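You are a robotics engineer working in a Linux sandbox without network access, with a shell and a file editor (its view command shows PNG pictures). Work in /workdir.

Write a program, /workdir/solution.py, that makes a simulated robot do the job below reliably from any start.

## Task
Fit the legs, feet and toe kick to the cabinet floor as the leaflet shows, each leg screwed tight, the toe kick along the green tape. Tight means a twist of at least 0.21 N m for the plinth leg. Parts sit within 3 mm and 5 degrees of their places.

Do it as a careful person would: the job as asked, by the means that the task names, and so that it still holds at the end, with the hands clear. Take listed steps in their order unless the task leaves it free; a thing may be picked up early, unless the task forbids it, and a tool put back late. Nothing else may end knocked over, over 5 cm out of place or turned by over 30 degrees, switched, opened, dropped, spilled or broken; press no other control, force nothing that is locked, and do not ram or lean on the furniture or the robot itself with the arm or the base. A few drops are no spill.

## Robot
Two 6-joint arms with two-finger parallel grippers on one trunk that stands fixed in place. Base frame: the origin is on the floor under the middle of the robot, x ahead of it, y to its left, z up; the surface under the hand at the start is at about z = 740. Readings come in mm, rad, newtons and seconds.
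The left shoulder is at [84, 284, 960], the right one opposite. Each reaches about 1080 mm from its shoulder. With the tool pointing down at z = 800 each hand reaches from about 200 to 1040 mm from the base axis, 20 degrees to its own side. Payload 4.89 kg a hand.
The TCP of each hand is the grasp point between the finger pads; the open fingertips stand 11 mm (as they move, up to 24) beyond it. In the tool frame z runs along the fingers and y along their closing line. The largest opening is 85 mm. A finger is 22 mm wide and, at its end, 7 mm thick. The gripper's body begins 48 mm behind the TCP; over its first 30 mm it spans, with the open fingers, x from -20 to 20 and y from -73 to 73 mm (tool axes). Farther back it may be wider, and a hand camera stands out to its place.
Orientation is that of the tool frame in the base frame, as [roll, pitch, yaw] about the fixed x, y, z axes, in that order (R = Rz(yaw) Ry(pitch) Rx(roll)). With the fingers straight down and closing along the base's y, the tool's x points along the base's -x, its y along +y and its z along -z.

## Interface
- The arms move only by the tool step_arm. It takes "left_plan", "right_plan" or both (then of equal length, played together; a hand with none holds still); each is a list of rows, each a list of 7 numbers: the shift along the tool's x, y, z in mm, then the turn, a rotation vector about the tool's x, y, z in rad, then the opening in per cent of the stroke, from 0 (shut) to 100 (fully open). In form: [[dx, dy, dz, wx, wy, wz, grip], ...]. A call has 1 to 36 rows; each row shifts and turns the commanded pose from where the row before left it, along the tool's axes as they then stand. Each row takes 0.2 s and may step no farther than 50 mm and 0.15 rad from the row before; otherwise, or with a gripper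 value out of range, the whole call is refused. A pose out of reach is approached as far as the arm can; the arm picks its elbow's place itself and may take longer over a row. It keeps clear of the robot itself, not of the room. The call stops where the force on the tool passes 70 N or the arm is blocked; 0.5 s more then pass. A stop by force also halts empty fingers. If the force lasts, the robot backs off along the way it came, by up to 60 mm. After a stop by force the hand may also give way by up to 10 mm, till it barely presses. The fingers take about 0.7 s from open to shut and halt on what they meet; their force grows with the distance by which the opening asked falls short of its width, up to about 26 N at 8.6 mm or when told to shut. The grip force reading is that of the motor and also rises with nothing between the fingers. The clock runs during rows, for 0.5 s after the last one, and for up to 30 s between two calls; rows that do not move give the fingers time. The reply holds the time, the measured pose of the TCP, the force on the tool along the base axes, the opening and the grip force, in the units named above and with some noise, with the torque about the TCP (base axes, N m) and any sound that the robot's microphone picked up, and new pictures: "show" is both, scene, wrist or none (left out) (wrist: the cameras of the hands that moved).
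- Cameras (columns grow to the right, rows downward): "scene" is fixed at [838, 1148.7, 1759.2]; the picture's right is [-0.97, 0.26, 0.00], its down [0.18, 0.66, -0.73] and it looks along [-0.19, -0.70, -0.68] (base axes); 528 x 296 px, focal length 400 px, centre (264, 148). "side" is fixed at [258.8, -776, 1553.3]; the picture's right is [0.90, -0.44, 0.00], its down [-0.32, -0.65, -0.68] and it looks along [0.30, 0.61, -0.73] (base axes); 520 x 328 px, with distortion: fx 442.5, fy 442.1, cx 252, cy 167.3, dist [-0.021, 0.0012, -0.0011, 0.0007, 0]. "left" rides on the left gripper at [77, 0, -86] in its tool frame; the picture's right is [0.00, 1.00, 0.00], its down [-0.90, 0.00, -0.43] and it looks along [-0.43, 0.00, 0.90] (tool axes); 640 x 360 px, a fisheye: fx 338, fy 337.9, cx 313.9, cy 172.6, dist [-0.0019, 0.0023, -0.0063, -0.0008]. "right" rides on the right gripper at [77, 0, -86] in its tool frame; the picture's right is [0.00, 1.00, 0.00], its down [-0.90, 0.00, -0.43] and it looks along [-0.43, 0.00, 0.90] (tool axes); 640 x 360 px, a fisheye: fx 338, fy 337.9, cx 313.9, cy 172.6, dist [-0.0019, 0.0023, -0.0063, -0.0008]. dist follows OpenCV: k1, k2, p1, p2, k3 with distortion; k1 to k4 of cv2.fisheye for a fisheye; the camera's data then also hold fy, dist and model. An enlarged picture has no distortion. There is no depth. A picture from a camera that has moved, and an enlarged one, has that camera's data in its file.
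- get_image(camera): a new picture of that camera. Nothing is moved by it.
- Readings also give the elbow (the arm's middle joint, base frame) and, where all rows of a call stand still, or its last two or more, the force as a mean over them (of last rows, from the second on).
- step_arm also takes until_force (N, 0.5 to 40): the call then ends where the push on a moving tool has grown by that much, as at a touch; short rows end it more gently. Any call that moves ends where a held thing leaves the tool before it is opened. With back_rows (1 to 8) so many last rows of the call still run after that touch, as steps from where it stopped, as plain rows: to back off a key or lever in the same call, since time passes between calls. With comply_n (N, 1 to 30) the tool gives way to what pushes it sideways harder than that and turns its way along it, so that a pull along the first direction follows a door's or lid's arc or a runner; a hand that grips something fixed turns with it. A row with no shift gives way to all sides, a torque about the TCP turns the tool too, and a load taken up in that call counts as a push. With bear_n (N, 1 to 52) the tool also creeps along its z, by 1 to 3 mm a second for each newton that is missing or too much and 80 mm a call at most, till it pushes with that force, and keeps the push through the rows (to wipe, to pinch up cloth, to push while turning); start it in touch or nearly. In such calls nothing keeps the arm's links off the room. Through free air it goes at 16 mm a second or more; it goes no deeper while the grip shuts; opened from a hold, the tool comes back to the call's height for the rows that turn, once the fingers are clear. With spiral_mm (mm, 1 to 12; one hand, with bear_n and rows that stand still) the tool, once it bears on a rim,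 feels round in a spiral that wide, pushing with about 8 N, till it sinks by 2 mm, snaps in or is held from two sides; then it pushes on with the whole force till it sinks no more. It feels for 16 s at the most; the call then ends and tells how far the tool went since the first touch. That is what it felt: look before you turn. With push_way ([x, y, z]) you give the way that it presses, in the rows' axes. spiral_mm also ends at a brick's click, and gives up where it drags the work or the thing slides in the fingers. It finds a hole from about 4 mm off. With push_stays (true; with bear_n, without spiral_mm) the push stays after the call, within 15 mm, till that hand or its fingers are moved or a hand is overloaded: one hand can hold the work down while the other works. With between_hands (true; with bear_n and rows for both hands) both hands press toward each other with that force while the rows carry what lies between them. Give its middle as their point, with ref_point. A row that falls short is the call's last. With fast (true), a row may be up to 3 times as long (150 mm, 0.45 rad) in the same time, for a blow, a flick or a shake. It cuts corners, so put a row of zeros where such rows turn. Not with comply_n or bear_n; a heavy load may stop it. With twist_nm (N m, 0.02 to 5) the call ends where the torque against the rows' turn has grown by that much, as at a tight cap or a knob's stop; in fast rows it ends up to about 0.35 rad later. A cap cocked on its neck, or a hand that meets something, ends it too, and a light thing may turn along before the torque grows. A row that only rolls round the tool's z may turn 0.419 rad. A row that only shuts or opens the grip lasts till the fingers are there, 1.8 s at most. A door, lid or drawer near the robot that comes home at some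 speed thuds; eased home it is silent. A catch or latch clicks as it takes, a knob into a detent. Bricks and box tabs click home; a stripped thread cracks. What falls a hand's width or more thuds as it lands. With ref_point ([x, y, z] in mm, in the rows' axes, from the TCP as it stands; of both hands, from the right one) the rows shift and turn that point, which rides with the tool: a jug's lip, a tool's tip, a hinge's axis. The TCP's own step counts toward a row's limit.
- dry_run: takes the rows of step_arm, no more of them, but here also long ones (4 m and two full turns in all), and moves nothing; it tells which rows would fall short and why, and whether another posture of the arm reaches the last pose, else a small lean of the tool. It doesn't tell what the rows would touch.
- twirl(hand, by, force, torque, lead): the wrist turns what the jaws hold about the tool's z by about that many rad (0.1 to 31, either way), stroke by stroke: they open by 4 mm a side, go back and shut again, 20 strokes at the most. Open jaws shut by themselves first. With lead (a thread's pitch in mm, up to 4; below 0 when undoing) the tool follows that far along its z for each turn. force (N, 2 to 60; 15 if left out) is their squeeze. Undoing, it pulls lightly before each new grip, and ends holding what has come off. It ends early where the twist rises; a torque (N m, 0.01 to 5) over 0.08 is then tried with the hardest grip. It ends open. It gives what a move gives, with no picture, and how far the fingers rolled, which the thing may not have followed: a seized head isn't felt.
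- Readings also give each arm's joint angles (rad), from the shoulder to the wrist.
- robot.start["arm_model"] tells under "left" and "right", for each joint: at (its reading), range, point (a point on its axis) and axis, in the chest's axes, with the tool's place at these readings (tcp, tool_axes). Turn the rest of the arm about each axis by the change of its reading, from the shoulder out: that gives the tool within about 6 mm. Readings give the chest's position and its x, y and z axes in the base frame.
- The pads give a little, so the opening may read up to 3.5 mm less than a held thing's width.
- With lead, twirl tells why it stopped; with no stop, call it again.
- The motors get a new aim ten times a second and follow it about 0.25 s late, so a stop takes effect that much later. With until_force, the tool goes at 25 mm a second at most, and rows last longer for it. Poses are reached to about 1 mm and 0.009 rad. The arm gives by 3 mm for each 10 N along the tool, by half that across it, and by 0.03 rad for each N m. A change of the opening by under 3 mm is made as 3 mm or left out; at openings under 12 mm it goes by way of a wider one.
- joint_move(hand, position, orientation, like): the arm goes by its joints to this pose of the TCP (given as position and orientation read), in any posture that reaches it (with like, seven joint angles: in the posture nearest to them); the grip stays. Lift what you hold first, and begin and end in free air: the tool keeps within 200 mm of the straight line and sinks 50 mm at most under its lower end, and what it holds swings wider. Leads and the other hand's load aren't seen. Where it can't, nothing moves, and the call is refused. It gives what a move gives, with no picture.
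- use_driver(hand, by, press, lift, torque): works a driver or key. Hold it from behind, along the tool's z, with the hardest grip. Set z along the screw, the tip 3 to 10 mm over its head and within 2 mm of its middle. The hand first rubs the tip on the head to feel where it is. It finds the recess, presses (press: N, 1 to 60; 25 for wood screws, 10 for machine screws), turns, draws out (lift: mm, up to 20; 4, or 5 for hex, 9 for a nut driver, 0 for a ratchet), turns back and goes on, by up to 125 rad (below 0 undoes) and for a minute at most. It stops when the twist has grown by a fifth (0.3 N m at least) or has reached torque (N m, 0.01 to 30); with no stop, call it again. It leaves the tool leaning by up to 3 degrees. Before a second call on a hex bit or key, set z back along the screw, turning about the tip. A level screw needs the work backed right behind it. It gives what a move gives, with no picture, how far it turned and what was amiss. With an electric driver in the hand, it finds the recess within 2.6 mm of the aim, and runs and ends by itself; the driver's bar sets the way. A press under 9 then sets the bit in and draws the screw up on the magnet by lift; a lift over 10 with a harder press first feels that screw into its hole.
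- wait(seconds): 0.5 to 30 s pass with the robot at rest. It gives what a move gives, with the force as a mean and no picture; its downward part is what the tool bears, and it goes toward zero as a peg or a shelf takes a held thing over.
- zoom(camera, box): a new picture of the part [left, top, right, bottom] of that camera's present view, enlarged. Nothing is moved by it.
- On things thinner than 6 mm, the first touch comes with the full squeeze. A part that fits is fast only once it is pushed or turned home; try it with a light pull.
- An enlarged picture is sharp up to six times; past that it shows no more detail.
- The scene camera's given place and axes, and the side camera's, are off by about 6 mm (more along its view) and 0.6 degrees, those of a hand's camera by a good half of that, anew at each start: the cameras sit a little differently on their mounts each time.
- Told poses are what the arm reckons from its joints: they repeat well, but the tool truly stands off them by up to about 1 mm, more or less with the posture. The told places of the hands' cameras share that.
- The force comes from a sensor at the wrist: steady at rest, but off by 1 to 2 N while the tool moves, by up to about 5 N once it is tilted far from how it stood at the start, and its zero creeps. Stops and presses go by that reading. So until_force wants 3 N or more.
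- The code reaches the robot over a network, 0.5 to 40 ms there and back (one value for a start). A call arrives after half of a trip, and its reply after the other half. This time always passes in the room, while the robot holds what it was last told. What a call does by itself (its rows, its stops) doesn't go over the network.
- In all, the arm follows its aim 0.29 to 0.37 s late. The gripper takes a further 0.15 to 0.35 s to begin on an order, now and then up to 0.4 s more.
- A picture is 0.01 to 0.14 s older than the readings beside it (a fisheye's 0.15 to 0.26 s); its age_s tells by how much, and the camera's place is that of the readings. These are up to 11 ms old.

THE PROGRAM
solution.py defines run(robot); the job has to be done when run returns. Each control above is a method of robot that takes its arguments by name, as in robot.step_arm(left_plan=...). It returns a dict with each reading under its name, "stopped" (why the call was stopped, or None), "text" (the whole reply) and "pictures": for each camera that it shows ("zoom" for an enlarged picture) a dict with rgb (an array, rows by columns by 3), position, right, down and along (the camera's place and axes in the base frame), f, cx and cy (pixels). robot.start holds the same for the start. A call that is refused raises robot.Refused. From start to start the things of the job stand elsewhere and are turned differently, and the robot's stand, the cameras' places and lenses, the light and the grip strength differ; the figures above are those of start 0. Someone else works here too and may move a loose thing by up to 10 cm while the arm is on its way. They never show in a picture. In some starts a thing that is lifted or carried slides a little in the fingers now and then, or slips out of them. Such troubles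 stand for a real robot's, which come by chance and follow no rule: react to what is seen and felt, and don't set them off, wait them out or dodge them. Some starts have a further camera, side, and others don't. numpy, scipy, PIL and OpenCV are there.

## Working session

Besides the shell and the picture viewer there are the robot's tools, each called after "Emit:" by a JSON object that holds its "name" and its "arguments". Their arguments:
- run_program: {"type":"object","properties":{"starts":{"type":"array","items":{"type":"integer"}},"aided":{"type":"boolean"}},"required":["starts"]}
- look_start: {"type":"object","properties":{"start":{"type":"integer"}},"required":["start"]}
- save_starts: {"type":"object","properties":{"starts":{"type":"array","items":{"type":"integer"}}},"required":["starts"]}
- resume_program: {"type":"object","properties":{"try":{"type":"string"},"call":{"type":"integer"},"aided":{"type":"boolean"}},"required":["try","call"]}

Start 0 reads:
t: 0.0
left_position: [553.6, 369.6, 1019.9]
left_orientation: [-3.142, 0.0, -3.142]
left_force: [0.0, 0.0, 0.0]
left_moment: [0.0, 0.0, 0.0]
left_gripper_width: 85.3
left_grip_force: 0.0
left_joint angles: [-0.173, 0.012, 0.0, 1.876, 1.888, 1.571, -0.171]
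left_elbow: [67.1, 414.0, 1384.9]
right_position: [546.8, -123.1, 1036.1]
right_orientation: [3.142, 0.0, 3.141]
right_force: [0.0, 0.0, 0.0]
right_moment: [0.0, 0.0, 0.0]
right_gripper_width: 85.3
right_grip_force: 0.1
right_joint angles: [0.311, 0.178, 0.0, 1.651, 1.829, 1.571, 0.311]
right_elbow: [129.2, -390.0, 1377.9]
chest position: [-0.2, 0.1, 959.8]
chest axes: [[1.0, -0.0002, 0.0], [0.0002, 1.0, 0.0], [0.0, 0.0, 1.0]]
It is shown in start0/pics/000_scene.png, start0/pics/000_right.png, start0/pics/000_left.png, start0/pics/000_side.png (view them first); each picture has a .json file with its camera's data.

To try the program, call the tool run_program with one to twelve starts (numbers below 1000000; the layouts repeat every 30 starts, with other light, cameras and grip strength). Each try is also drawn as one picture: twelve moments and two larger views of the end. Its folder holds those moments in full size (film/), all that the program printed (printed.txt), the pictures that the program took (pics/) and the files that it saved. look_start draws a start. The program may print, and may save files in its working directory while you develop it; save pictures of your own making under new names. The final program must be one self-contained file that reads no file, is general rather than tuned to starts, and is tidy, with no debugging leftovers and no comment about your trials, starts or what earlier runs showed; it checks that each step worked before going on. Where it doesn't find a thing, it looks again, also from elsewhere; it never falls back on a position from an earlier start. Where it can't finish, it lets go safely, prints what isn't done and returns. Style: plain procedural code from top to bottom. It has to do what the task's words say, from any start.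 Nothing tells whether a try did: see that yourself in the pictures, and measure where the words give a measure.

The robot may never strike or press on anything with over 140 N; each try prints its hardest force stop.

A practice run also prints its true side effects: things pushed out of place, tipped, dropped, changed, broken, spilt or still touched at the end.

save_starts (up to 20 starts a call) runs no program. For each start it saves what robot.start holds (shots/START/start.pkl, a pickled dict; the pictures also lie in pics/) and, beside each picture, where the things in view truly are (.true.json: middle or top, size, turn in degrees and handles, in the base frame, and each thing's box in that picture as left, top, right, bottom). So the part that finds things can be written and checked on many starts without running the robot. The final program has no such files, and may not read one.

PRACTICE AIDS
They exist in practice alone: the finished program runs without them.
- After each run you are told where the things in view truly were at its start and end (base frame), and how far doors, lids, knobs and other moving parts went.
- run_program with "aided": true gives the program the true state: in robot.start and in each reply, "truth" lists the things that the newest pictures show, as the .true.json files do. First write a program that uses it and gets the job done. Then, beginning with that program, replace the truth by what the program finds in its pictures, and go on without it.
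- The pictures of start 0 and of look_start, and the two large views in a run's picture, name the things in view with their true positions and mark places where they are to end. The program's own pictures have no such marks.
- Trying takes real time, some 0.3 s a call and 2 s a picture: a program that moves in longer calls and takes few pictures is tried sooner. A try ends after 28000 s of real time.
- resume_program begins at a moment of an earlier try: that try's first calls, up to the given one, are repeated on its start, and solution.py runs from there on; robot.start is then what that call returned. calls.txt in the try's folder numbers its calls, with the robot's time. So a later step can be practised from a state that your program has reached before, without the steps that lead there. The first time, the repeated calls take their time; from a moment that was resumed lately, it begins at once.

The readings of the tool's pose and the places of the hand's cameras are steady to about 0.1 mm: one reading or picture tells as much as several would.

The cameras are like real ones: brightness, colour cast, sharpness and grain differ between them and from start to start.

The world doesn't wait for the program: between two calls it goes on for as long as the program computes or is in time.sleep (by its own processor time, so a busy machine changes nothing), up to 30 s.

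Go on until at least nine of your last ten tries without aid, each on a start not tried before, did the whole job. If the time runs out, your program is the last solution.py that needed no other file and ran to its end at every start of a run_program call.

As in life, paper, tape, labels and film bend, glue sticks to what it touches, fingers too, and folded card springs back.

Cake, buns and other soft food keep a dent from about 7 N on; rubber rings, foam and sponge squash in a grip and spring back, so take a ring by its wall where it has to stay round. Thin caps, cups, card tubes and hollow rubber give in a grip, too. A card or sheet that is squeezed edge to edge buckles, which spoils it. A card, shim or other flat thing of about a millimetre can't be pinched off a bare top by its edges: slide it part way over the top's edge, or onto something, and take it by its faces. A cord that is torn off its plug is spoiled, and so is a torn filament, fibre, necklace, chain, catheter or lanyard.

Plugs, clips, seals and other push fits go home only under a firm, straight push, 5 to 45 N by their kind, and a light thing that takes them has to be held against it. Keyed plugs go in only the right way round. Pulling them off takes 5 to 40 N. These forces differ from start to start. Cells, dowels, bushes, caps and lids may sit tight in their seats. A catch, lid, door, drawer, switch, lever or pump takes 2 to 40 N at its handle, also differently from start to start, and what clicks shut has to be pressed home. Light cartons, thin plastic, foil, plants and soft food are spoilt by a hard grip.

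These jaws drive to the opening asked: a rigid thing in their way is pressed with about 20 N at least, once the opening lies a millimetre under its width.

```bash
cd /workdir; ls -laR . | head -50; cat start0/pics/*.json; nproc; free -g; python3 -c "import cv2, scipy, numpy; print(cv2.__version__, scipy.__version__, numpy.__version__)"
```

```text
.:
total 16
drwxr-xr-x  4 agent agent 4096 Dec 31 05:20 .
drwxr-xr-x 22 root  root  4096 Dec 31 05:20 ..
drwxr-xr-x  2 agent agent 4096 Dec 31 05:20 pics
drwxr-xr-x  3 agent agent 4096 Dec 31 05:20 start0

./pics:
total 8
drwxr-xr-x 2 agent agent 4096 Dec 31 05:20 .
drwxr-xr-x 4 agent agent 4096 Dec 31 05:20 ..

./start0:
total 12
drwxr-xr-x 3 agent agent 4096 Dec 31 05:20 .
drwxr-xr-x 4 agent agent 4096 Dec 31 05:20 ..
drwxr-xr-x 2 agent agent 4096 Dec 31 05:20 pics

./start0/pics:
total 1204
drwxr-xr-x 2 agent agent   4096 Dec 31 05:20 .
drwxr-xr-x 3 agent agent   4096 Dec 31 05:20 ..
-rw-r--r-- 1 agent agent    268 Jan  1  1970 000_left.json
-rw-r--r-- 1 agent agent 369778 Jan  1  1970 000_left.png
-rw-r--r-- 1 agent agent    268 Jan  1  1970 000_right.json
-rw-r--r-- 1 agent agent 314600 Jan  1  1970 000_right.png
-rw-r--r-- 1 agent agent    197 Jan  1  1970 000_scene.json
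-rw-r--r-- 1 agent agent 252706 Jan  1  1970 000_scene.png
-rw-r--r-- 1 agent agent    275 Jan  1  1970 000_side.json
-rw-r--r-- 1 agent agent 265628 Jan  1  1970 000_side.png
{"position": [477.7, 370.0, 1106.2], "right": [-0.0001, 1.0, 0.0001], "down": [0.9031, 0.0, 0.4294], "along": [0.4294, 0.0001, -0.9031], "f": 338.0, "cx": 313.9, "cy": 172.6, "fy": 337.9, "dist": [-0.0019, 0.0023, -0.0063, -0.0008], "model": "fisheye", "age_s": 0.236}{"position": [470.5, -124.0, 1122.0], "right": [0.0009, 1.0, 0.0011], "down": [0.9028, -0.0013, 0.43], "along": [0.43, 0.0006, -0.9028], "f": 338.0, "cx": 313.9, "cy": 172.6, "fy": 337.9, "dist": [-0.0019, 0.0023, -0.0063, -0.0008], "model": "fisheye", "age_s": 0.203}{"position": [838.0, 1148.7, 1759.2], "right": [-0.9659, 0.2588, 0.0], "down": [0.1771, 0.6609, -0.7293], "along": [-0.1888, -0.7045, -0.6842], "f": 400.5, "cx": 264.0, "cy": 148.0, "age_s": 0.087}{"position": [258.8, -776.0, 1553.3], "right": [0.8972, -0.4416, 0.0], "down": [-0.3221, -0.6544, -0.6841], "along": [0.3021, 0.6138, -0.7294], "f": 442.5, "cx": 252.0, "cy": 167.3, "fy": 442.1, "dist": [-0.021, 0.0012, -0.0011, 0.0007, 0], "model": "radial", "age_s": 0.122}2
               total        used        free      shared  buff/cache   available
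Mem:               3           0           3           0           0           3
Swap:              0           0           0
4.12.0 1.16.1 2.3.5
```

View /workdir/start0/pics/000_scene.png

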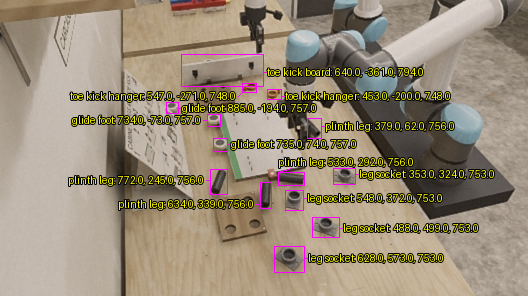

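View /workdir/start0/pics/000_right.png

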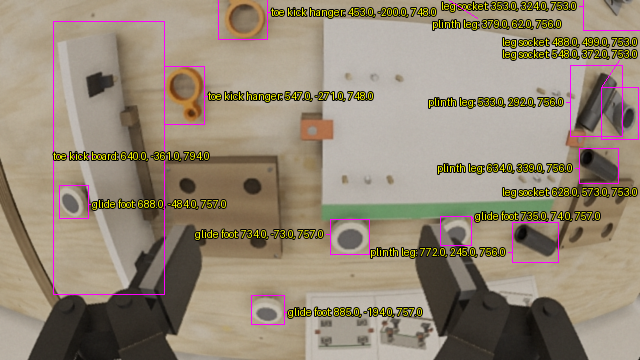

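View /workdir/start0/pics/000_left.png

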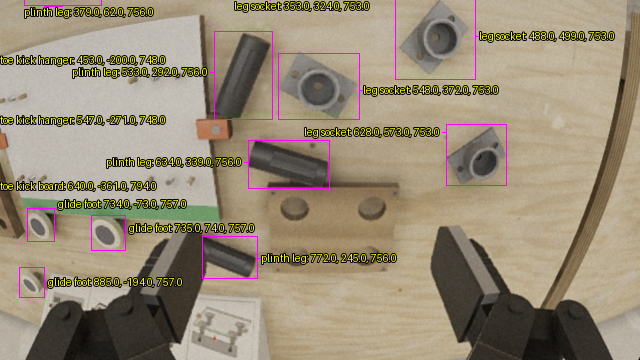

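View /workdir/start0/pics/000_side.png

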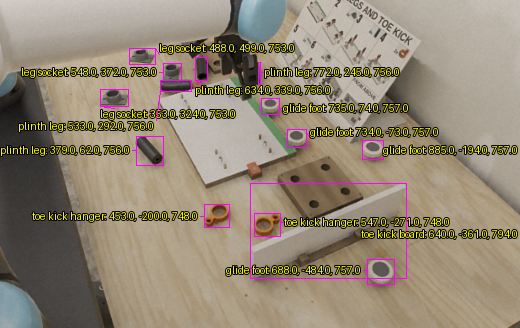

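Emit:
{"name": "save_starts", "arguments": {"starts": [0,1,2,3,4,5,6,7,8,9,10,11,12,13,14,15,16,17,18,19]}}

```text
shots/0: start.pkl, pics/000_scene.true.json, pics/000_right.true.json, pics/000_left.true.json, pics/000_side.true.json
shots/1: start.pkl, pics/000_scene.true.json, pics/000_right.true.json, pics/000_left.true.json, pics/000_side.true.json
shots/2: start.pkl, pics/000_scene.true.json, pics/000_right.true.json, pics/000_left.true.json, pics/000_side.true.json
shots/3: start.pkl, pics/000_scene.true.json, pics/000_right.true.json, pics/000_left.true.json, pics/000_side.true.json
shots/4: start.pkl, pics/000_scene.true.json, pics/000_right.true.json, pics/000_left.true.json, pics/000_side.true.json
shots/5: start.pkl, pics/000_scene.true.json, pics/000_right.true.json, pics/000_left.true.json, pics/000_side.true.json
shots/6: start.pkl, pics/000_scene.true.json, pics/000_right.true.json, pics/000_left.true.json, pics/000_side.true.json
shots/7: start.pkl, pics/000_scene.true.json, pics/000_right.true.json, pics/000_left.true.json, pics/000_side.true.json
shots/8: start.pkl, pics/000_scene.true.json, pics/000_right.true.json, pics/000_left.true.json, pics/000_side.true.json
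shots/9: start.pkl, pics/000_scene.true.json, pics/000_right.true.json, pics/000_left.true.json, pics/000_side.true.json
shots/10: start.pkl, pics/000_scene.true.json, pics/000_right.true.json, pics/000_left.true.json, pics/000_side.true.json
shots/11: start.pkl, pics/000_scene.true.json, pics/000_right.true.json, pics/000_left.true.json, pics/000_side.true.json
shots/12: start.pkl, pics/000_scene.true.json, pics/000_right.true.json, pics/000_left.true.json, pics/000_side.true.json
shots/13: start.pkl, pics/000_scene.true.json, pics/000_right.true.json, pics/000_left.true.json, pics/000_side.true.json
shots/14: start.pkl, pics/000_scene.true.json, pics/000_right.true.json, pics/000_left.true.json, pics/000_side.true.json
shots/15: start.pkl, pics/000_scene.true.json, pics/000_right.true.json, pics/000_left.true.json, pics/000_side.true.json
shots/16: start.pkl, pics/000_scene.true.json, pics/000_right.true.json, pics/000_left.true.json, pics/000_side.true.json
shots/17: start.pkl, pics/000_scene.true.json, pics/000_right.true.json, pics/000_left.true.json, pics/000_side.true.json
shots/18: start.pkl, pics/000_scene.true.json, pics/000_right.true.json, pics/000_left.true.json, pics/000_side.true.json
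shots/19: start.pkl, pics/000_scene.true.json, pics/000_right.true.json, pics/000_left.true.json, pics/000_side.true.json
```

```bash
cd /workdir; ls -R shots/0; cat shots/0/pics/*scene*.true.json
```

```text
shots/0:
pics
start.pkl

shots/0/pics:
000_left.json
000_left.png
000_left.true.json
000_right.json
000_right.png
000_right.true.json
000_scene.json
000_scene.png
000_scene.true.json
000_side.json
000_side.png
000_side.true.json
{"time_s": 0.0, "things": [{"name": "leg socket", "centre": [548.0, 372.0, 753.0], "size": [72.0, 46.0, 27.0], "yaw": -118.0, "tilt": 0, "foot_top_z": [740.0, 767.0], "box": [285, 190, 303, 210]}, {"name": "glide foot", "centre": [735.0, 74.0, 757.0], "size": [50.0, 50.0, 34.0], "yaw": -63.0, "tilt": 0, "foot_top_z": [740.0, 774.0], "box": [213, 138, 227, 151]}, {"name": "leg socket", "centre": [488.0, 499.0, 753.0], "size": [72.0, 46.0, 27.0], "yaw": 143.0, "tilt": 0, "foot_top_z": [740.0, 767.0], "box": [312, 217, 339, 237]}, {"name": "glide foot", "centre": [885.0, -194.0, 757.0], "size": [50.0, 50.0, 34.0], "yaw": 4.0, "tilt": 0, "foot_top_z": [740.0, 774.0], "box": [166, 102, 178, 113]}, {"name": "leg socket", "centre": [628.0, 573.0, 753.0], "size": [72.0, 46.0, 27.0], "yaw": -53.0, "tilt": 0, "foot_top_z": [740.0, 767.0], "box": [274, 246, 304, 272]}, {"name": "glide foot", "centre": [734.0, -73.0, 757.0], "size": [50.0, 50.0, 34.0], "yaw": 101.0, "tilt": 0, "foot_top_z": [740.0, 774.0], "box": [207, 114, 220, 126]}, {"name": "leg socket", "centre": [353.0, 324.0, 753.0], "size": [72.0, 46.0, 27.0], "yaw": 154.0, "tilt": 0, "foot_top_z": [740.0, 767.0], "box": [333, 168, 355, 184]}, {"name": "glide foot", "centre": [688.0, -484.0, 757.0], "size": [50.0, 50.0, 34.0], "yaw": -102.0, "tilt": 0, "foot_top_z": [740.0, 774.0]}, {"name": "toe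 kick hanger", "centre": [453.0, -200.0, 748.0], "size": [43.0, 65.0, 16.0], "yaw": 113.0, "tilt": 0, "foot_top_z": [740.0, 756.0], "box": [267, 89, 281, 99]}, {"name": "toe kick hanger", "centre": [547.0, -271.0, 748.0], "size": [43.0, 65.0, 16.0], "yaw": -79.0, "tilt": 0, "foot_top_z": [740.0, 756.0], "box": [242, 83, 256, 92]}, {"name": "toe kick board", "centre": [640.0, -361.0, 794.0], "size": [360.0, 31.0, 100.0], "yaw": 180.0, "tilt": 0, "foot_top_z": [744.0, 844.0], "box": [181, 54, 263, 86]}, {"name": "plinth leg", "centre": [379.0, 62.0, 756.0], "size": [32.0, 32.0, 86.0], "yaw": -78.0, "tilt": 90, "foot_top_z": [740.0, 772.0], "box": [307, 118, 321, 138]}, {"name": "plinth leg", "centre": [634.0, 339.0, 756.0], "size": [32.0, 32.0, 86.0], "yaw": 72.0, "tilt": 90, "foot_top_z": [740.0, 772.0], "box": [260, 182, 271, 208]}, {"name": "plinth leg", "centre": [533.0, 292.0, 756.0], "size": [32.0, 32.0, 86.0], "yaw": 155.0, "tilt": 90, "foot_top_z": [740.0, 772.0], "box": [278, 172, 304, 185]}, {"name": "plinth leg", "centre": [772.0, 245.0, 756.0], "size": [32.0, 32.0, 86.0], "yaw": 64.0, "tilt": 90, "foot_top_z": [740.0, 772.0], "box": [210, 169, 227, 194]}]}
```

Emit:
{"name": "save_starts", "arguments": {"starts": [20,21,22,23,24,25,26,27,28,29]}}

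```text
shots/20: start.pkl, pics/000_scene.true.json, pics/000_right.true.json, pics/000_left.true.json, pics/000_side.true.json
shots/21: start.pkl, pics/000_scene.true.json, pics/000_right.true.json, pics/000_left.true.json, pics/000_side.true.json
shots/22: start.pkl, pics/000_scene.true.json, pics/000_right.true.json, pics/000_left.true.json, pics/000_side.true.json
shots/23: start.pkl, pics/000_scene.true.json, pics/000_right.true.json, pics/000_left.true.json, pics/000_side.true.json
shots/24: start.pkl, pics/000_scene.true.json, pics/000_right.true.json, pics/000_left.true.json, pics/000_side.true.json
shots/25: start.pkl, pics/000_scene.true.json, pics/000_right.true.json, pics/000_left.true.json, pics/000_side.true.json
shots/26: start.pkl, pics/000_scene.true.json, pics/000_right.true.json, pics/000_left.true.json, pics/000_side.true.json
shots/27: start.pkl, pics/000_scene.true.json, pics/000_right.true.json, pics/000_left.true.json, pics/000_side.true.json
shots/28: start.pkl, pics/000_scene.true.json, pics/000_right.true.json, pics/000_left.true.json, pics/000_side.true.json
shots/29: start.pkl, pics/000_scene.true.json, pics/000_right.true.json, pics/000_left.true.json, pics/000_side.true.json
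```

```bash
cd /workdir; python3 -c "
import pickle,json
d=pickle.load(open('shots/0/start.pkl','rb'))
for k,v in d.items():
    if k!='pictures': print(k,':',v)
for k,v in d['pictures'].items(): print(k,{a:b for a,b in v.items() if a!='rgb'})
import glob
for f in glob.glob('shots/0/pics/*.true.json'):
    print(f,[t['name'] for t in json.load(open(f))['things']], json.load(open(f)).keys())
"
mkdir -p tmp; python3 -c "
from PIL import Image
import numpy as np
for nm in ['scene','side']:
  for j in range(2):
    W=Image.new('RGB',(528*3,328*3))
    for i in range(9):
        try: W.paste(Image.open(f'shots/{i+9*j}/pics/000_{nm}.png'),((i%3)*528,(i//3)*328))
        except Exception as e: print(e)
    W.save(f'tmp/{nm}{j}.png')
"
```

```text
stopped : None
text : t: 0.0
left_position: [553.6, 369.6, 1019.9]
left_orientation: [-3.142, 0.0, -3.142]
left_force: [0.0, 0.0, 0.0]
left_moment: [0.0, 0.0, 0.0]
left_gripper_width: 85.3
left_grip_force: 0.0
left_joint angles: [-0.173, 0.012, 0.0, 1.876, 1.888, 1.571, -0.171]
left_elbow: [67.1, 414.0, 1384.9]
right_position: [546.8, -123.1, 1036.1]
right_orientation: [3.142, 0.0, 3.141]
right_force: [0.0, 0.0, 0.0]
right_moment: [0.0, 0.0, 0.0]
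right_gripper_width: 85.3
right_grip_force: 0.1
right_joint angles: [0.311, 0.178, 0.0, 1.651, 1.829, 1.571, 0.311]
right_elbow: [129.2, -390.0, 1377.9]
chest position: [-0.2, 0.1, 959.8]
chest axes: [[1.0, -0.0002, 0.0], [0.0002, 1.0, 0.0], [0.0, 0.0, 1.0]]
t : 0.0
left_position : [553.6, 369.6, 1019.9]
left_orientation : [-3.142, 0.0, -3.142]
left_force : [0.0, 0.0, 0.0]
left_moment : [0.0, 0.0, 0.0]
left_gripper_width : 85.3
left_grip_force : 0.0
left_joint angles : [-0.173, 0.012, 0.0, 1.876, 1.888, 1.571, -0.171]
left_elbow : [67.1, 414.0, 1384.9]
right_position : [546.8, -123.1, 1036.1]
right_orientation : [3.142, 0.0, 3.141]
right_force : [0.0, 0.0, 0.0]
right_moment : [0.0, 0.0, 0.0]
right_gripper_width : 85.3
right_grip_force : 0.1
right_joint angles : [0.311, 0.178, 0.0, 1.651, 1.829, 1.571, 0.311]
right_elbow : [129.2, -390.0, 1377.9]
chest position : [-0.2, 0.1, 959.8]
chest axes : [[1.0, -0.0002, 0.0], [0.0002, 1.0, 0.0], [0.0, 0.0, 1.0]]
arm_model : {'left': {'at': [-0.17226, 0.01292, 0.0, 1.87658, 1.8888, 1.5708, -0.17174], 'range': [[-2.96706, 2.96706], [-1.65806, 1.95477], [0.0, 0.0], [0.03491, 2.86234], [-1.15192, 4.76475], [-2.96706, 2.96706], [-3.05433, 3.05433]], 'point': [[60.0, 420.0, 0.0], [83.7, 284.0, 0.0], [83.7, 284.0, 0.0], [66.6, 414.0, 425.0], [433.3, 477.8, 302.1], [455.1, 352.7, 302.1], [553.6, 369.9, 202.1]], 'axis': [[0.0, 0.0, -1.0], [-0.1714, 0.9852, 0.0], [0.0, 0.0, 0.0], [-0.1714, 0.9852, 0.0], [0.1714, -0.9852, 0.0], [0.9852, 0.1714, -0.0007], [0.0006, 0.0001, 1.0]], 'slides': [False, False, False, False, False, False, False], 'tcp': [553.5, 369.8, 60.0], 'tool_axes': [[-1.0, -0.0005, 0.0006], [-0.0005, 1.0, -0.0001], [-0.0006, -0.0001, -1.0]]}, 'right': {'at': [0.31067, 0.17802, 0.0, 1.65126, 1.82963, 1.57027, 0.31102], 'range': [[-2.96706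, 2.96706], [-1.65806, 1.95477], [0.0, 0.0], [0.03491, 2.86234], [-1.15192, 4.76475], [-2.96706, 2.96706], [-3.05433, 3.05433]], 'point': [[60.0, -420.0, 0.0], [17.8, -288.6, 0.0], [17.8, -288.6, 0.0], [129.5, -390.3, 418.3], [490.3, -274.5, 318.1], [451.5, -153.6, 318.1], [546.7, -122.9, 218.1]], 'axis': [[0.0, 0.0, 1.0], [-0.3057, 0.9521, 0.0], [0.0, 0.0, 0.0], [-0.3057, 0.9521, 0.0], [0.3057, -0.9521, 0.0], [-0.9521, -0.3057, -0.0004], [0.0003, 0.0006, -1.0]], 'slides': [False, False, False, False, False, False, False], 'tcp': [546.8, -122.9, 76.1], 'tool_axes': [[-1.0, 0.0003, -0.0003], [0.0003, 1.0, 0.0006], [0.0003, 0.0006, -1.0]]}}
scene {'position': array([ 838. , 1148.7, 1759.2]), 'right': array([-0.9659,  0.2588,  0.    ]), 'down': array([ 0.1771,  0.6609, -0.7293]), 'along': array([-0.1888, -0.7045, -0.6842]), 'f': 400.5, 'cx': 264.0, 'cy': 148.0, 'age_s': 0.087}
right {'position': array([ 470.5, -124. , 1122. ]), 'right': array([9.0e-04, 1.0e+00, 1.1e-03]), 'down': array([ 0.9028, -0.0013,  0.43  ]), 'along': array([ 4.300e-01,  6.000e-04, -9.028e-01]), 'f': 338.0, 'cx': 313.9, 'cy': 172.6, 'fy': 337.9, 'dist': array([-0.0019,  0.0023, -0.0063, -0.0008]), 'model': 'fisheye', 'age_s': 0.203}
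left {'position': array([ 477.7,  370. , 1106.2]), 'right': array([-1.e-04,  1.e+00,  1.e-04]), 'down': array([0.9031, 0.    , 0.4294]), 'along': array([ 4.294e-01,  1.000e-04, -9.031e-01]), 'f': 338.0, 'cx': 313.9, 'cy': 172.6, 'fy': 337.9, 'dist': array([-0.0019,  0.0023, -0.0063, -0.0008]), 'model': 'fisheye', 'age_s': 0.236}
side {'position': array([ 258.8, -776. , 1553.3]), 'right': array([ 0.8972, -0.4416,  0.    ]), 'down': array([-0.3221, -0.6544, -0.6841]), 'along': array([ 0.3021,  0.6138, -0.7294]), 'f': 442.5, 'cx': 252.0, 'cy': 167.3, 'fy': 442.1, 'dist': array([-0.021 ,  0.0012, -0.0011,  0.0007,  0.    ]), 'model': 'radial', 'age_s': 0.122}
shots/0/pics/000_side.true.json ['leg socket', 'glide foot', 'leg socket', 'glide foot', 'leg socket', 'glide foot', 'leg socket', 'glide foot', 'toe kick hanger', 'toe kick hanger', 'toe kick board', 'plinth leg', 'plinth leg', 'plinth leg', 'plinth leg'] dict_keys(['time_s', 'things'])
shots/0/pics/000_scene.true.json ['leg socket', 'glide foot', 'leg socket', 'glide foot', 'leg socket', 'glide foot', 'leg socket', 'glide foot', 'toe kick hanger', 'toe kick hanger', 'toe kick board', 'plinth leg', 'plinth leg', 'plinth leg', 'plinth leg'] dict_keys(['time_s', 'things'])
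shots/0/pics/000_right.true.json ['leg socket', 'glide foot', 'leg socket', 'glide foot', 'leg socket', 'glide foot', 'leg socket', 'glide foot', 'toe kick hanger', 'toe kick hanger', 'toe kick board', 'plinth leg', 'plinth leg', 'plinth leg', 'plinth leg'] dict_keys(['time_s', 'things'])
shots/0/pics/000_left.true.json ['leg socket', 'glide foot', 'leg socket', 'glide foot', 'leg socket', 'glide foot', 'leg socket', 'glide foot', 'toe kick hanger', 'toe kick hanger', 'toe kick board', 'plinth leg', 'plinth leg', 'plinth leg', 'plinth leg'] dict_keys(['time_s', 'things'])
```

View /workdir/tmp/scene0.png

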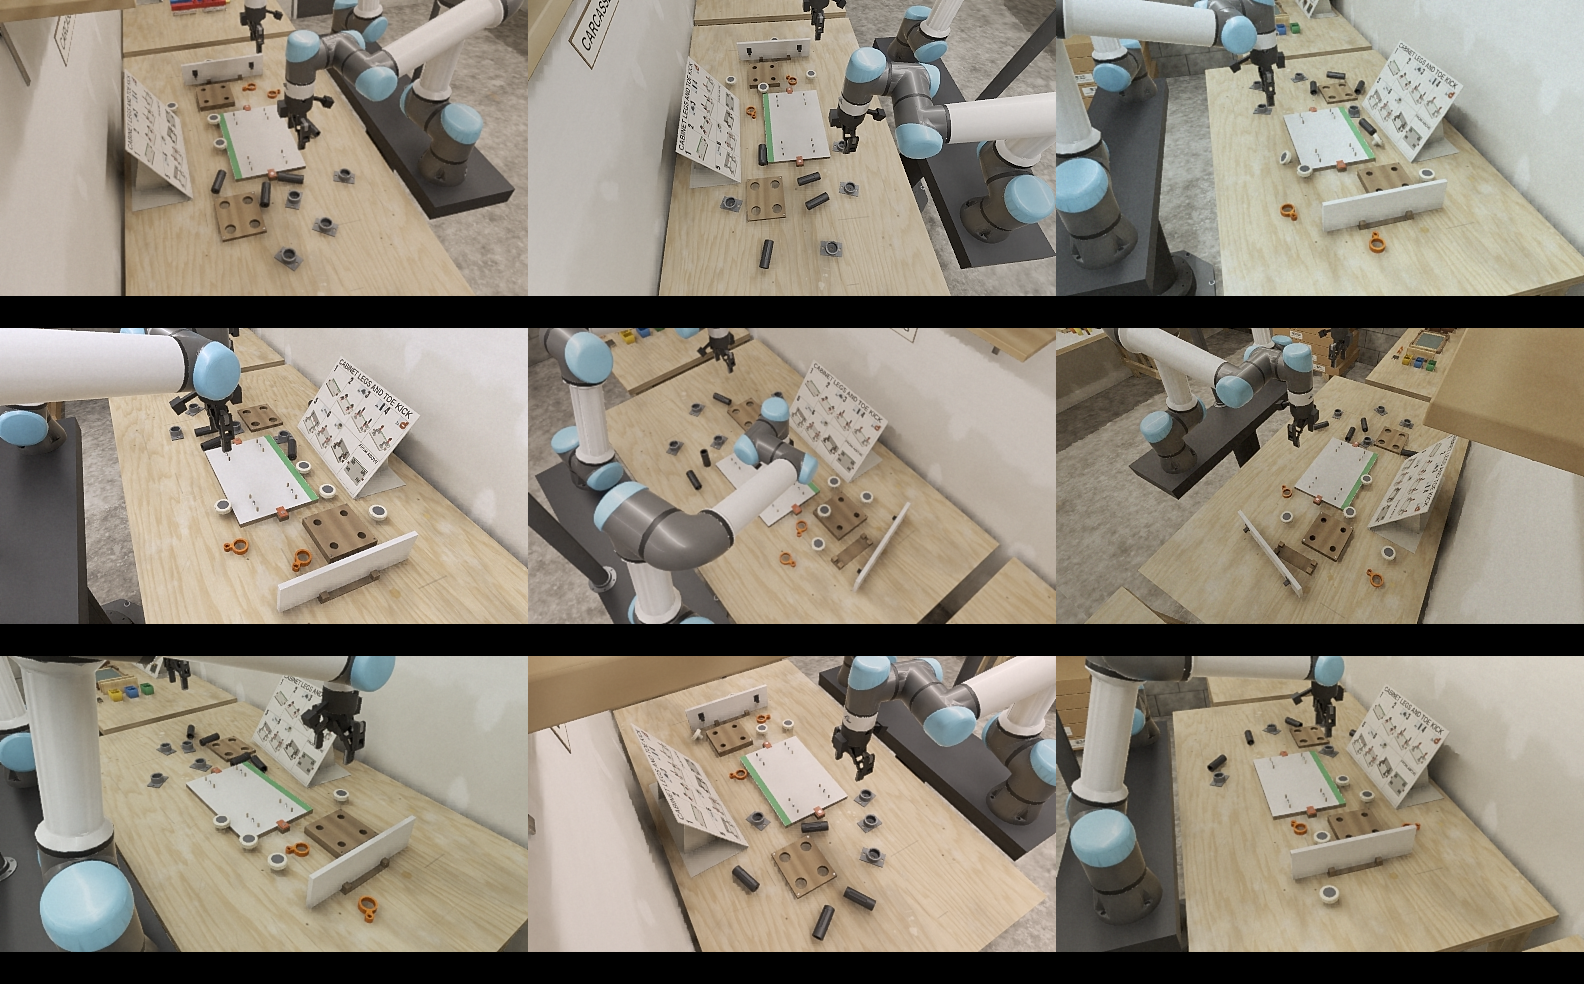

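View /workdir/tmp/side0.png

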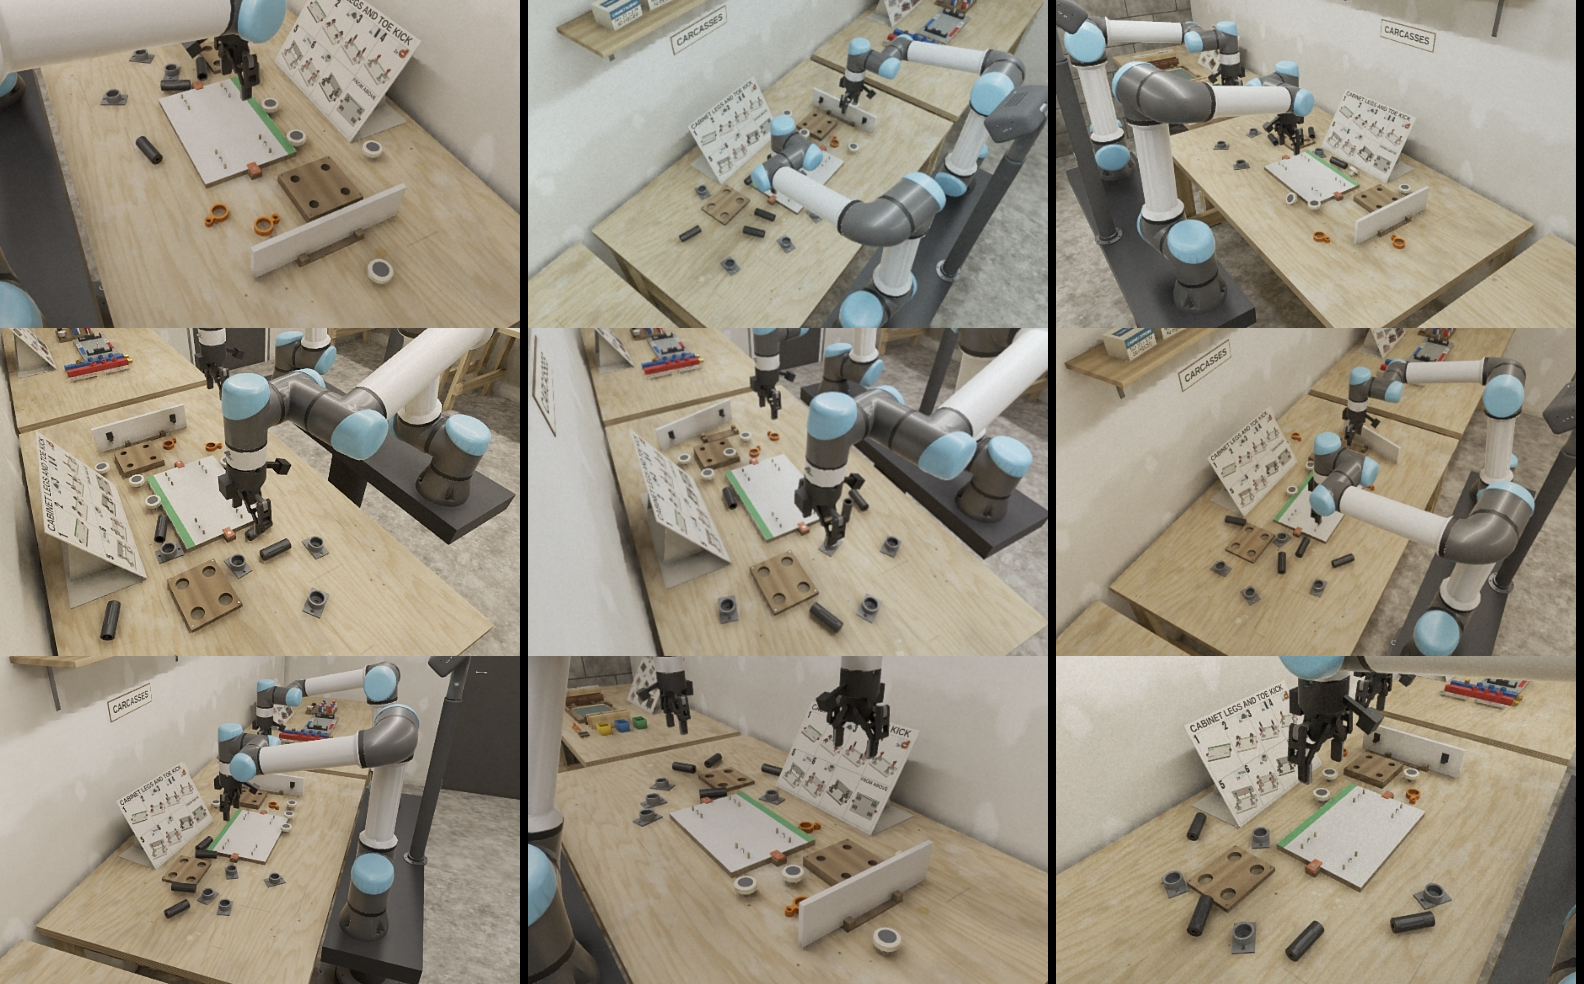

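View /workdir/tmp/side1.png

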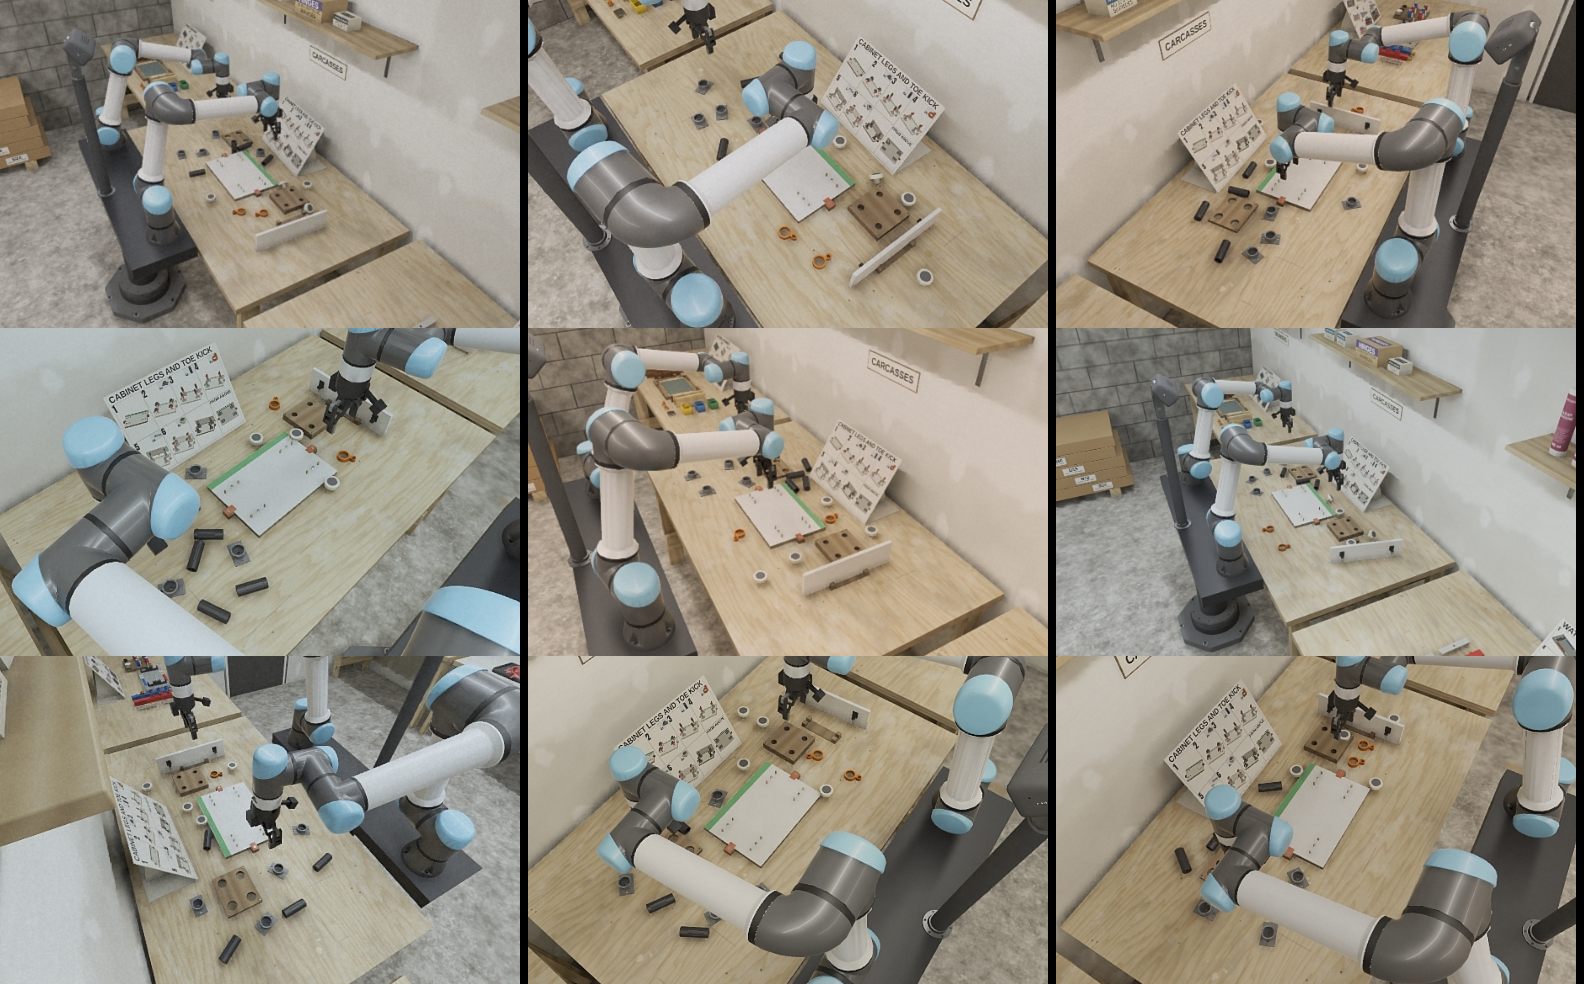

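```bash
cd /workdir; cat > tmp/tr.py <<'E'
import json,glob,pickle
import numpy as np
allt={}
for s in range(30):
    th={}
    for f in glob.glob(f'shots/{s}/pics/*.true.json'):
        for t in json.load(open(f))['things']:
            th[(t['name'],tuple(t['centre']))]=t
    allt[s]=list(th.values())
if __name__=='__main__':
  for s in range(30):
    d=pickle.load(open(f'shots/{s}/start.pkl','rb'))
    print(s,len(allt[s]),d['left_position'],d['right_position'],d['chest position'],list(d['pictures']),d['pictures']['left']['f'],d['pictures']['left']['rgb'].shape, d['pictures']['left'].get('model'))
  for nm in ['leg socket','plinth leg','glide foot','toe kick hanger','toe kick board']:
    ts=[t for s in allt for t in allt[s] if t['name']==nm]
    c=np.array([t['centre'] for t in ts])
    print(nm,len(ts),c.min(0),c.max(0),sorted(set((t['tilt'],tuple(t['size']),tuple(t['foot_top_z'])) for t in ts)))
  for s in range(30):
    print(s,[(t['centre'],t['yaw']) for t in allt[s] if t['name']=='toe kick board'],[(t['name'],t['centre'],t['yaw'],t['tilt']) for t in allt[s] if t['tilt'] not in (0,) and t['name']!='plinth leg'])
E
python3 tmp/tr.py
```

```text
0 15 [553.6, 369.6, 1019.9] [546.8, -123.1, 1036.1] [-0.2, 0.1, 959.8] ['scene', 'right', 'left', 'side'] 338.0 (360, 640, 3) fisheye
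1 15 [529.1, 186.1, 1022.9] [540.1, -283.2, 1058.4] [-0.0, 0.0, 960.0] ['scene', 'right', 'left', 'side'] 338.0 (360, 640, 3) fisheye
2 15 [522.7, 203.0, 1087.6] [526.2, -193.4, 1036.0] [-0.0, 0.1, 959.9] ['scene', 'right', 'left', 'side'] 338.0 (360, 640, 3) fisheye
3 15 [716.4, 370.5, 988.4] [549.3, -112.0, 1026.1] [0.0, -0.0, 959.9] ['scene', 'right', 'left', 'side'] 338.0 (360, 640, 3) fisheye
4 16 [682.5, 404.7, 1015.7] [547.7, -119.5, 996.9] [0.1, 0.2, 959.9] ['scene', 'right', 'left', 'side'] 338.0 (360, 640, 3) fisheye
5 15 [511.8, 229.4, 1085.8] [611.3, -224.8, 1040.2] [-0.0, 0.1, 960.2] ['scene', 'right', 'left', 'side'] 338.0 (360, 640, 3) fisheye
6 15 [546.2, 287.9, 1042.9] [627.8, -336.1, 1033.2] [-0.1, 0.1, 960.0] ['scene', 'right', 'left', 'side'] 338.0 (360, 640, 3) fisheye
7 16 [540.2, 149.6, 988.1] [691.8, -389.5, 1047.2] [0.2, -0.0, 960.1] ['scene', 'right', 'left', 'side'] 338.0 (360, 640, 3) fisheye
8 16 [527.6, 277.8, 1086.4] [643.9, -115.2, 1024.4] [0.0, -0.0, 960.0] ['scene', 'right', 'left', 'side'] 338.0 (360, 640, 3) fisheye
9 16 [627.1, 124.8, 1023.8] [660.0, -309.7, 1079.4] [0.1, -0.0, 959.9] ['scene', 'right', 'left', 'side'] 338.0 (360, 640, 3) fisheye
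10 15 [498.2, 256.3, 1092.2] [518.4, -213.3, 1089.4] [-0.1, -0.1, 959.8] ['scene', 'right', 'left', 'side'] 338.0 (360, 640, 3) fisheye
11 15 [519.2, 210.1, 998.9] [551.7, -262.6, 1007.6] [0.0, -0.2, 960.0] ['scene', 'right', 'left', 'side'] 338.0 (360, 640, 3) fisheye
12 15 [633.3, 394.2, 1080.4] [607.4, -186.4, 1038.1] [0.2, 0.2, 960.0] ['scene', 'right', 'left', 'side'] 338.0 (360, 640, 3) fisheye
13 15 [717.9, 365.6, 1006.9] [579.0, -148.0, 1022.6] [-0.1, 0.0, 959.9] ['scene', 'right', 'left', 'side'] 338.0 (360, 640, 3) fisheye
14 16 [677.4, 397.9, 1028.3] [651.3, -293.4, 1023.7] [0.0, -0.2, 959.9] ['scene', 'right', 'left', 'side'] 338.0 (360, 640, 3) fisheye
15 16 [616.5, 176.8, 1022.3] [659.2, -368.5, 1069.2] [-0.0, 0.2, 959.9] ['scene', 'right', 'left', 'side'] 338.0 (360, 640, 3) fisheye
16 15 [639.8, 335.4, 1084.5] [611.4, -229.4, 1079.1] [-0.0, -0.1, 959.8] ['scene', 'right', 'left', 'side'] 338.0 (360, 640, 3) fisheye
17 16 [717.1, 286.7, 996.8] [696.1, -270.6, 995.9] [0.1, -0.2, 959.9] ['scene', 'right', 'left', 'side'] 338.0 (360, 640, 3) fisheye
18 15 [566.9, 227.2, 1051.1] [524.4, -196.3, 1071.4] [0.0, -0.1, 959.8] ['scene', 'right', 'left', 'side'] 338.0 (360, 640, 3) fisheye
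19 16 [575.9, 267.0, 1070.3] [652.2, -365.5, 1076.8] [-0.0, 0.1, 959.9] ['scene', 'right', 'left', 'side'] 338.0 (360, 640, 3) fisheye
20 15 [539.8, 460.8, 1055.7] [555.0, -75.9, 1091.5] [-0.1, -0.0, 960.0] ['scene', 'right', 'left', 'side'] 338.0 (360, 640, 3) fisheye
21 15 [536.5, 289.3, 1012.1] [671.1, -266.8, 1018.7] [-0.2, 0.0, 960.0] ['scene', 'right', 'left', 'side'] 338.0 (360, 640, 3) fisheye
22 16 [652.0, 396.8, 1084.9] [640.4, -128.4, 1008.4] [0.0, -0.1, 960.1] ['scene', 'right', 'left', 'side'] 338.0 (360, 640, 3) fisheye
23 16 [556.7, 300.3, 1087.3] [650.9, -181.7, 1022.4] [-0.1, 0.0, 960.0] ['scene', 'right', 'left', 'side'] 338.0 (360, 640, 3) fisheye
24 15 [535.8, 163.3, 995.1] [657.0, -327.2, 1015.9] [-0.1, -0.0, 959.9] ['scene', 'right', 'left', 'side'] 338.0 (360, 640, 3) fisheye
25 15 [619.2, 349.1, 1095.9] [538.7, -154.6, 1040.2] [0.2, -0.1, 959.9] ['scene', 'right', 'left', 'side'] 338.0 (360, 640, 3) fisheye
26 16 [620.7, 414.4, 1010.7] [656.4, -147.8, 1006.4] [-0.0, 0.2, 960.0] ['scene', 'right', 'left', 'side'] 338.0 (360, 640, 3) fisheye
27 15 [683.2, 330.8, 988.0] [568.6, -209.8, 1081.8] [-0.1, -0.3, 960.1] ['scene', 'right', 'left', 'side'] 338.0 (360, 640, 3) fisheye
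28 15 [616.3, 491.4, 1014.6] [551.7, -98.7, 1033.6] [-0.2, -0.0, 960.0] ['scene', 'right', 'left', 'side'] 338.0 (360, 640, 3) fisheye
29 15 [538.2, 156.0, 1014.6] [541.9, -303.5, 1067.5] [0.2, 0.0, 959.9] ['scene', 'right', 'left', 'side'] 338.0 (360, 640, 3) fisheye
leg socket 120 [ 327. -118.  753.] [1022.  610.  753.] [(0, (72.0, 46.0, 27.0), (740.0, 767.0))]
plinth leg 120 [ 331. -136.  755.] [1053.  583.  783.] [(0, (32.0, 32.0, 86.0), (740.0, 826.0)), (90, (32.0, 32.0, 86.0), (733.0, 779.0)), (90, (32.0, 32.0, 86.0), (734.0, 778.0)), (90, (32.0, 32.0, 86.0), (736.0, 775.0)), (90, (32.0, 32.0, 86.0), (736.0, 776.0)), (90, (32.0, 32.0, 86.0), (737.0, 775.0)), (90, (32.0, 32.0, 86.0), (738.0, 774.0)), (90, (32.0, 32.0, 86.0), (740.0, 772.0))]
glide foot 120 [ 362. -688.  757.] [1024.   74.  763.] [(0, (50.0, 50.0, 34.0), (740.0, 774.0)), (0, (50.0, 50.0, 34.0), (744.0, 778.0)), (0, (50.0, 50.0, 34.0), (746.0, 780.0)), (7, (50.0, 50.0, 34.0), (738.0, 778.0)), (13, (50.0, 50.0, 34.0), (735.0, 782.0)), (51, (50.0, 50.0, 34.0), (720.0, 794.0)), (51, (50.0, 50.0, 34.0), (721.0, 793.0)), (52, (50.0, 50.0, 34.0), (719.0, 795.0)), (52, (50.0, 50.0, 34.0), (723.0, 790.0))]
toe kick hanger 60 [ 328. -670.  748.] [1013.  -65.  748.] [(0, (43.0, 65.0, 16.0), (740.0, 756.0))]
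toe kick board 30 [ 570. -652.  790.] [ 790. -361.  794.] [(0, (360.0, 31.0, 100.0), (740.0, 840.0)), (0, (360.0, 31.0, 100.0), (744.0, 844.0))]
0 [([640.0, -361.0, 794.0], 180.0)] []
1 [([690.0, -511.0, 794.0], 180.0)] [('glide foot', [760.0, -291.0, 758.0], -11.0, 7)]
2 [([790.0, -461.0, 794.0], 180.0)] [('glide foot', [577.0, -135.0, 757.0], 83.0, 52), ('glide foot', [904.0, -121.0, 757.0], 68.0, 52)]
3 [([740.0, -411.0, 794.0], 180.0)] []
4 [([715.0, -473.0, 790.0], -165.0)] []
5 [([657.0, -567.0, 790.0], -19.0)] []
6 [([640.0, -461.0, 794.0], 180.0)] []
7 [([640.0, -511.0, 794.0], 180.0)] [('glide foot', [809.0, -457.0, 757.0], 64.0, 51)]
8 [([640.0, -411.0, 794.0], 180.0)] []
9 [([573.0, -652.0, 790.0], 178.0)] [('glide foot', [738.0, -328.0, 757.0], -177.0, 52), ('glide foot', [741.0, -540.0, 757.0], 146.0, 51)]
10 [([640.0, -561.0, 794.0], 180.0)] [('glide foot', [786.0, -341.0, 757.0], -67.0, 52)]
11 [([570.0, -429.0, 790.0], -180.0)] []
12 [([790.0, -511.0, 794.0], 180.0)] []
13 [([740.0, -461.0, 794.0], 180.0)] []
14 [([686.0, -587.0, 790.0], -15.0)] [('glide foot', [753.0, -56.0, 757.0], 146.0, 52), ('glide foot', [800.0, -447.0, 757.0], 41.0, 52)]
15 [([640.0, -561.0, 794.0], 180.0)] []
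16 [([680.0, -565.0, 790.0], -176.0)] []
17 [([740.0, -511.0, 794.0], 180.0)] []
18 [([640.0, -511.0, 794.0], 180.0)] []
19 [([640.0, -511.0, 794.0], 180.0)] []
20 [([687.0, -423.0, 790.0], 154.0)] []
21 [([670.0, -515.0, 790.0], -171.0)] [('glide foot', [896.0, -259.0, 758.0], 163.0, 13)]
22 [([695.0, -449.0, 790.0], 12.0)] [('glide foot', [740.0, -128.0, 757.0], -8.0, 52)]
23 [([690.0, -511.0, 794.0], 180.0)] [('glide foot', [774.0, -289.0, 757.0], -158.0, 52)]
24 [([653.0, -424.0, 790.0], -178.0)] [('glide foot', [899.0, -233.0, 757.0], -106.0, 52)]
25 [([740.0, -411.0, 794.0], 180.0)] []
26 [([640.0, -411.0, 794.0], 180.0)] [('glide foot', [755.0, -182.0, 757.0], -155.0, 52)]
27 [([692.0, -622.0, 790.0], 158.0)] []
28 [([640.0, -361.0, 794.0], 180.0)] [('glide foot', [574.0, -167.0, 757.0], -94.0, 52)]
29 [([740.0, -511.0, 794.0], 180.0)] [('glide foot', [909.0, -359.0, 757.0], -152.0, 52)]
```

```bash
cd /workdir; mkdir -p dev; cat > dev/x0.py <<'E'
import numpy as np, cv2, pickle, os
from scipy.spatial.transform import Rotation as Rot
from PIL import Image
S={}
def upd(r):
    for k,v in r.items():
        if k not in('pictures',): S[k]=v
    return r
def pose(h):
    return np.array(S[h+'_position'],float), Rot.from_euler('xyz',S[h+'_orientation']).as_matrix()
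DOWN=np.diag([-1.,1,-1])
def Rz(a): return Rot.from_euler('z',a,degrees=True).as_matrix()
def Ry(a): return Rot.from_euler('y',a,degrees=True).as_matrix()
def Rx(a): return Rot.from_euler('x',a,degrees=True).as_matrix()
G={'left':100,'right':100}
def rows_to(p0,R0,p1,R1,g,step=45,astep=0.14):
    rv=Rot.from_matrix(R0.T@R1).as_rotvec()
    n=max(1,int(np.ceil(np.linalg.norm(p1-p0)/step)),int(np.ceil(np.linalg.norm(rv)/astep)))
    out=[]
    for i in range(n):
        Ri=R0@Rot.from_rotvec(rv*i/n).as_matrix()
        out.append([*map(float,Ri.T@(p1-p0)/n),*map(float,rv/n),g])
    return out
def go(robot,h,p,R=None,g=None,step=45,astep=0.14,**kw):
    p0,R0=pose(h)
    if R is None: R=R0
    if g is not None: G[h]=g
    rows=rows_to(p0,R0,np.array(p,float),R,G[h],step,astep)
    for i in range(0,len(rows),36):
        r=upd(robot.step_arm(**{h+'_plan':rows[i:i+36]},**kw))
        if r['stopped']: print('STOP',r['stopped']); break
    return r
def save(pic,name):
    Image.fromarray(pic['rgb']).save(name+'.png')
    pickle.dump(pic,open(name+'.pkl','wb'))
def proj(pic,P):
    d=np.asarray(P,float)-pic['position']
    x,y,z=d@pic['right'],d@pic['down'],d@pic['along']
    if pic.get('model')=='fisheye':
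        r=np.hypot(x,y); th=np.arctan2(r,z); k=pic['dist']
        td=th*(1+k[0]*th**2+k[1]*th**4+k[2]*th**6+k[3]*th**8); s=td/np.maximum(r,1e-9)
        return np.stack([pic['cx']+pic['f']*x*s,pic['cy']+pic['fy']*y*s],-1)
    return np.stack([pic['cx']+pic['f']*x/z,pic['cy']+pic.get('fy',pic['f'])*y/z],-1)
def aim(target,R,dist):
    cam=np.array(target,float)-R@np.array([-0.43,0,0.903])*dist
    return cam-R@np.array([77,0,-86.])
E
cat dev/x0.py > solution.py; cat >> solution.py <<'E'
def run(robot):
    upd(robot.start)
    print(os.getcwd(), os.listdir('.'))
    print([m for m in dir(robot) if not m.startswith('_')])
    print(robot.start.get('truth'))
    go(robot,'right',[500,-300,1050],DOWN)
    R=Ry(-30)@DOWN
    r=go(robot,'left',aim([960,80,860],R,400),R,show='wrist')
    print(r['text']); print(r.keys())
    save(r['pictures']['left'],'leaf')
    k=0
    for y in (50,160):
        for x in (130,250,370):
            z=robot.zoom(camera='left',box=[x,y,x+140,y+130])
            print(z['text'],z['pictures']['zoom']['rgb'].shape,{a:b for a,b in z['pictures']['zoom'].items() if a!='rgb'})
            save(z['pictures']['zoom'],f'leaf{k}'); k+=1
E
```

```text
(no output)
```

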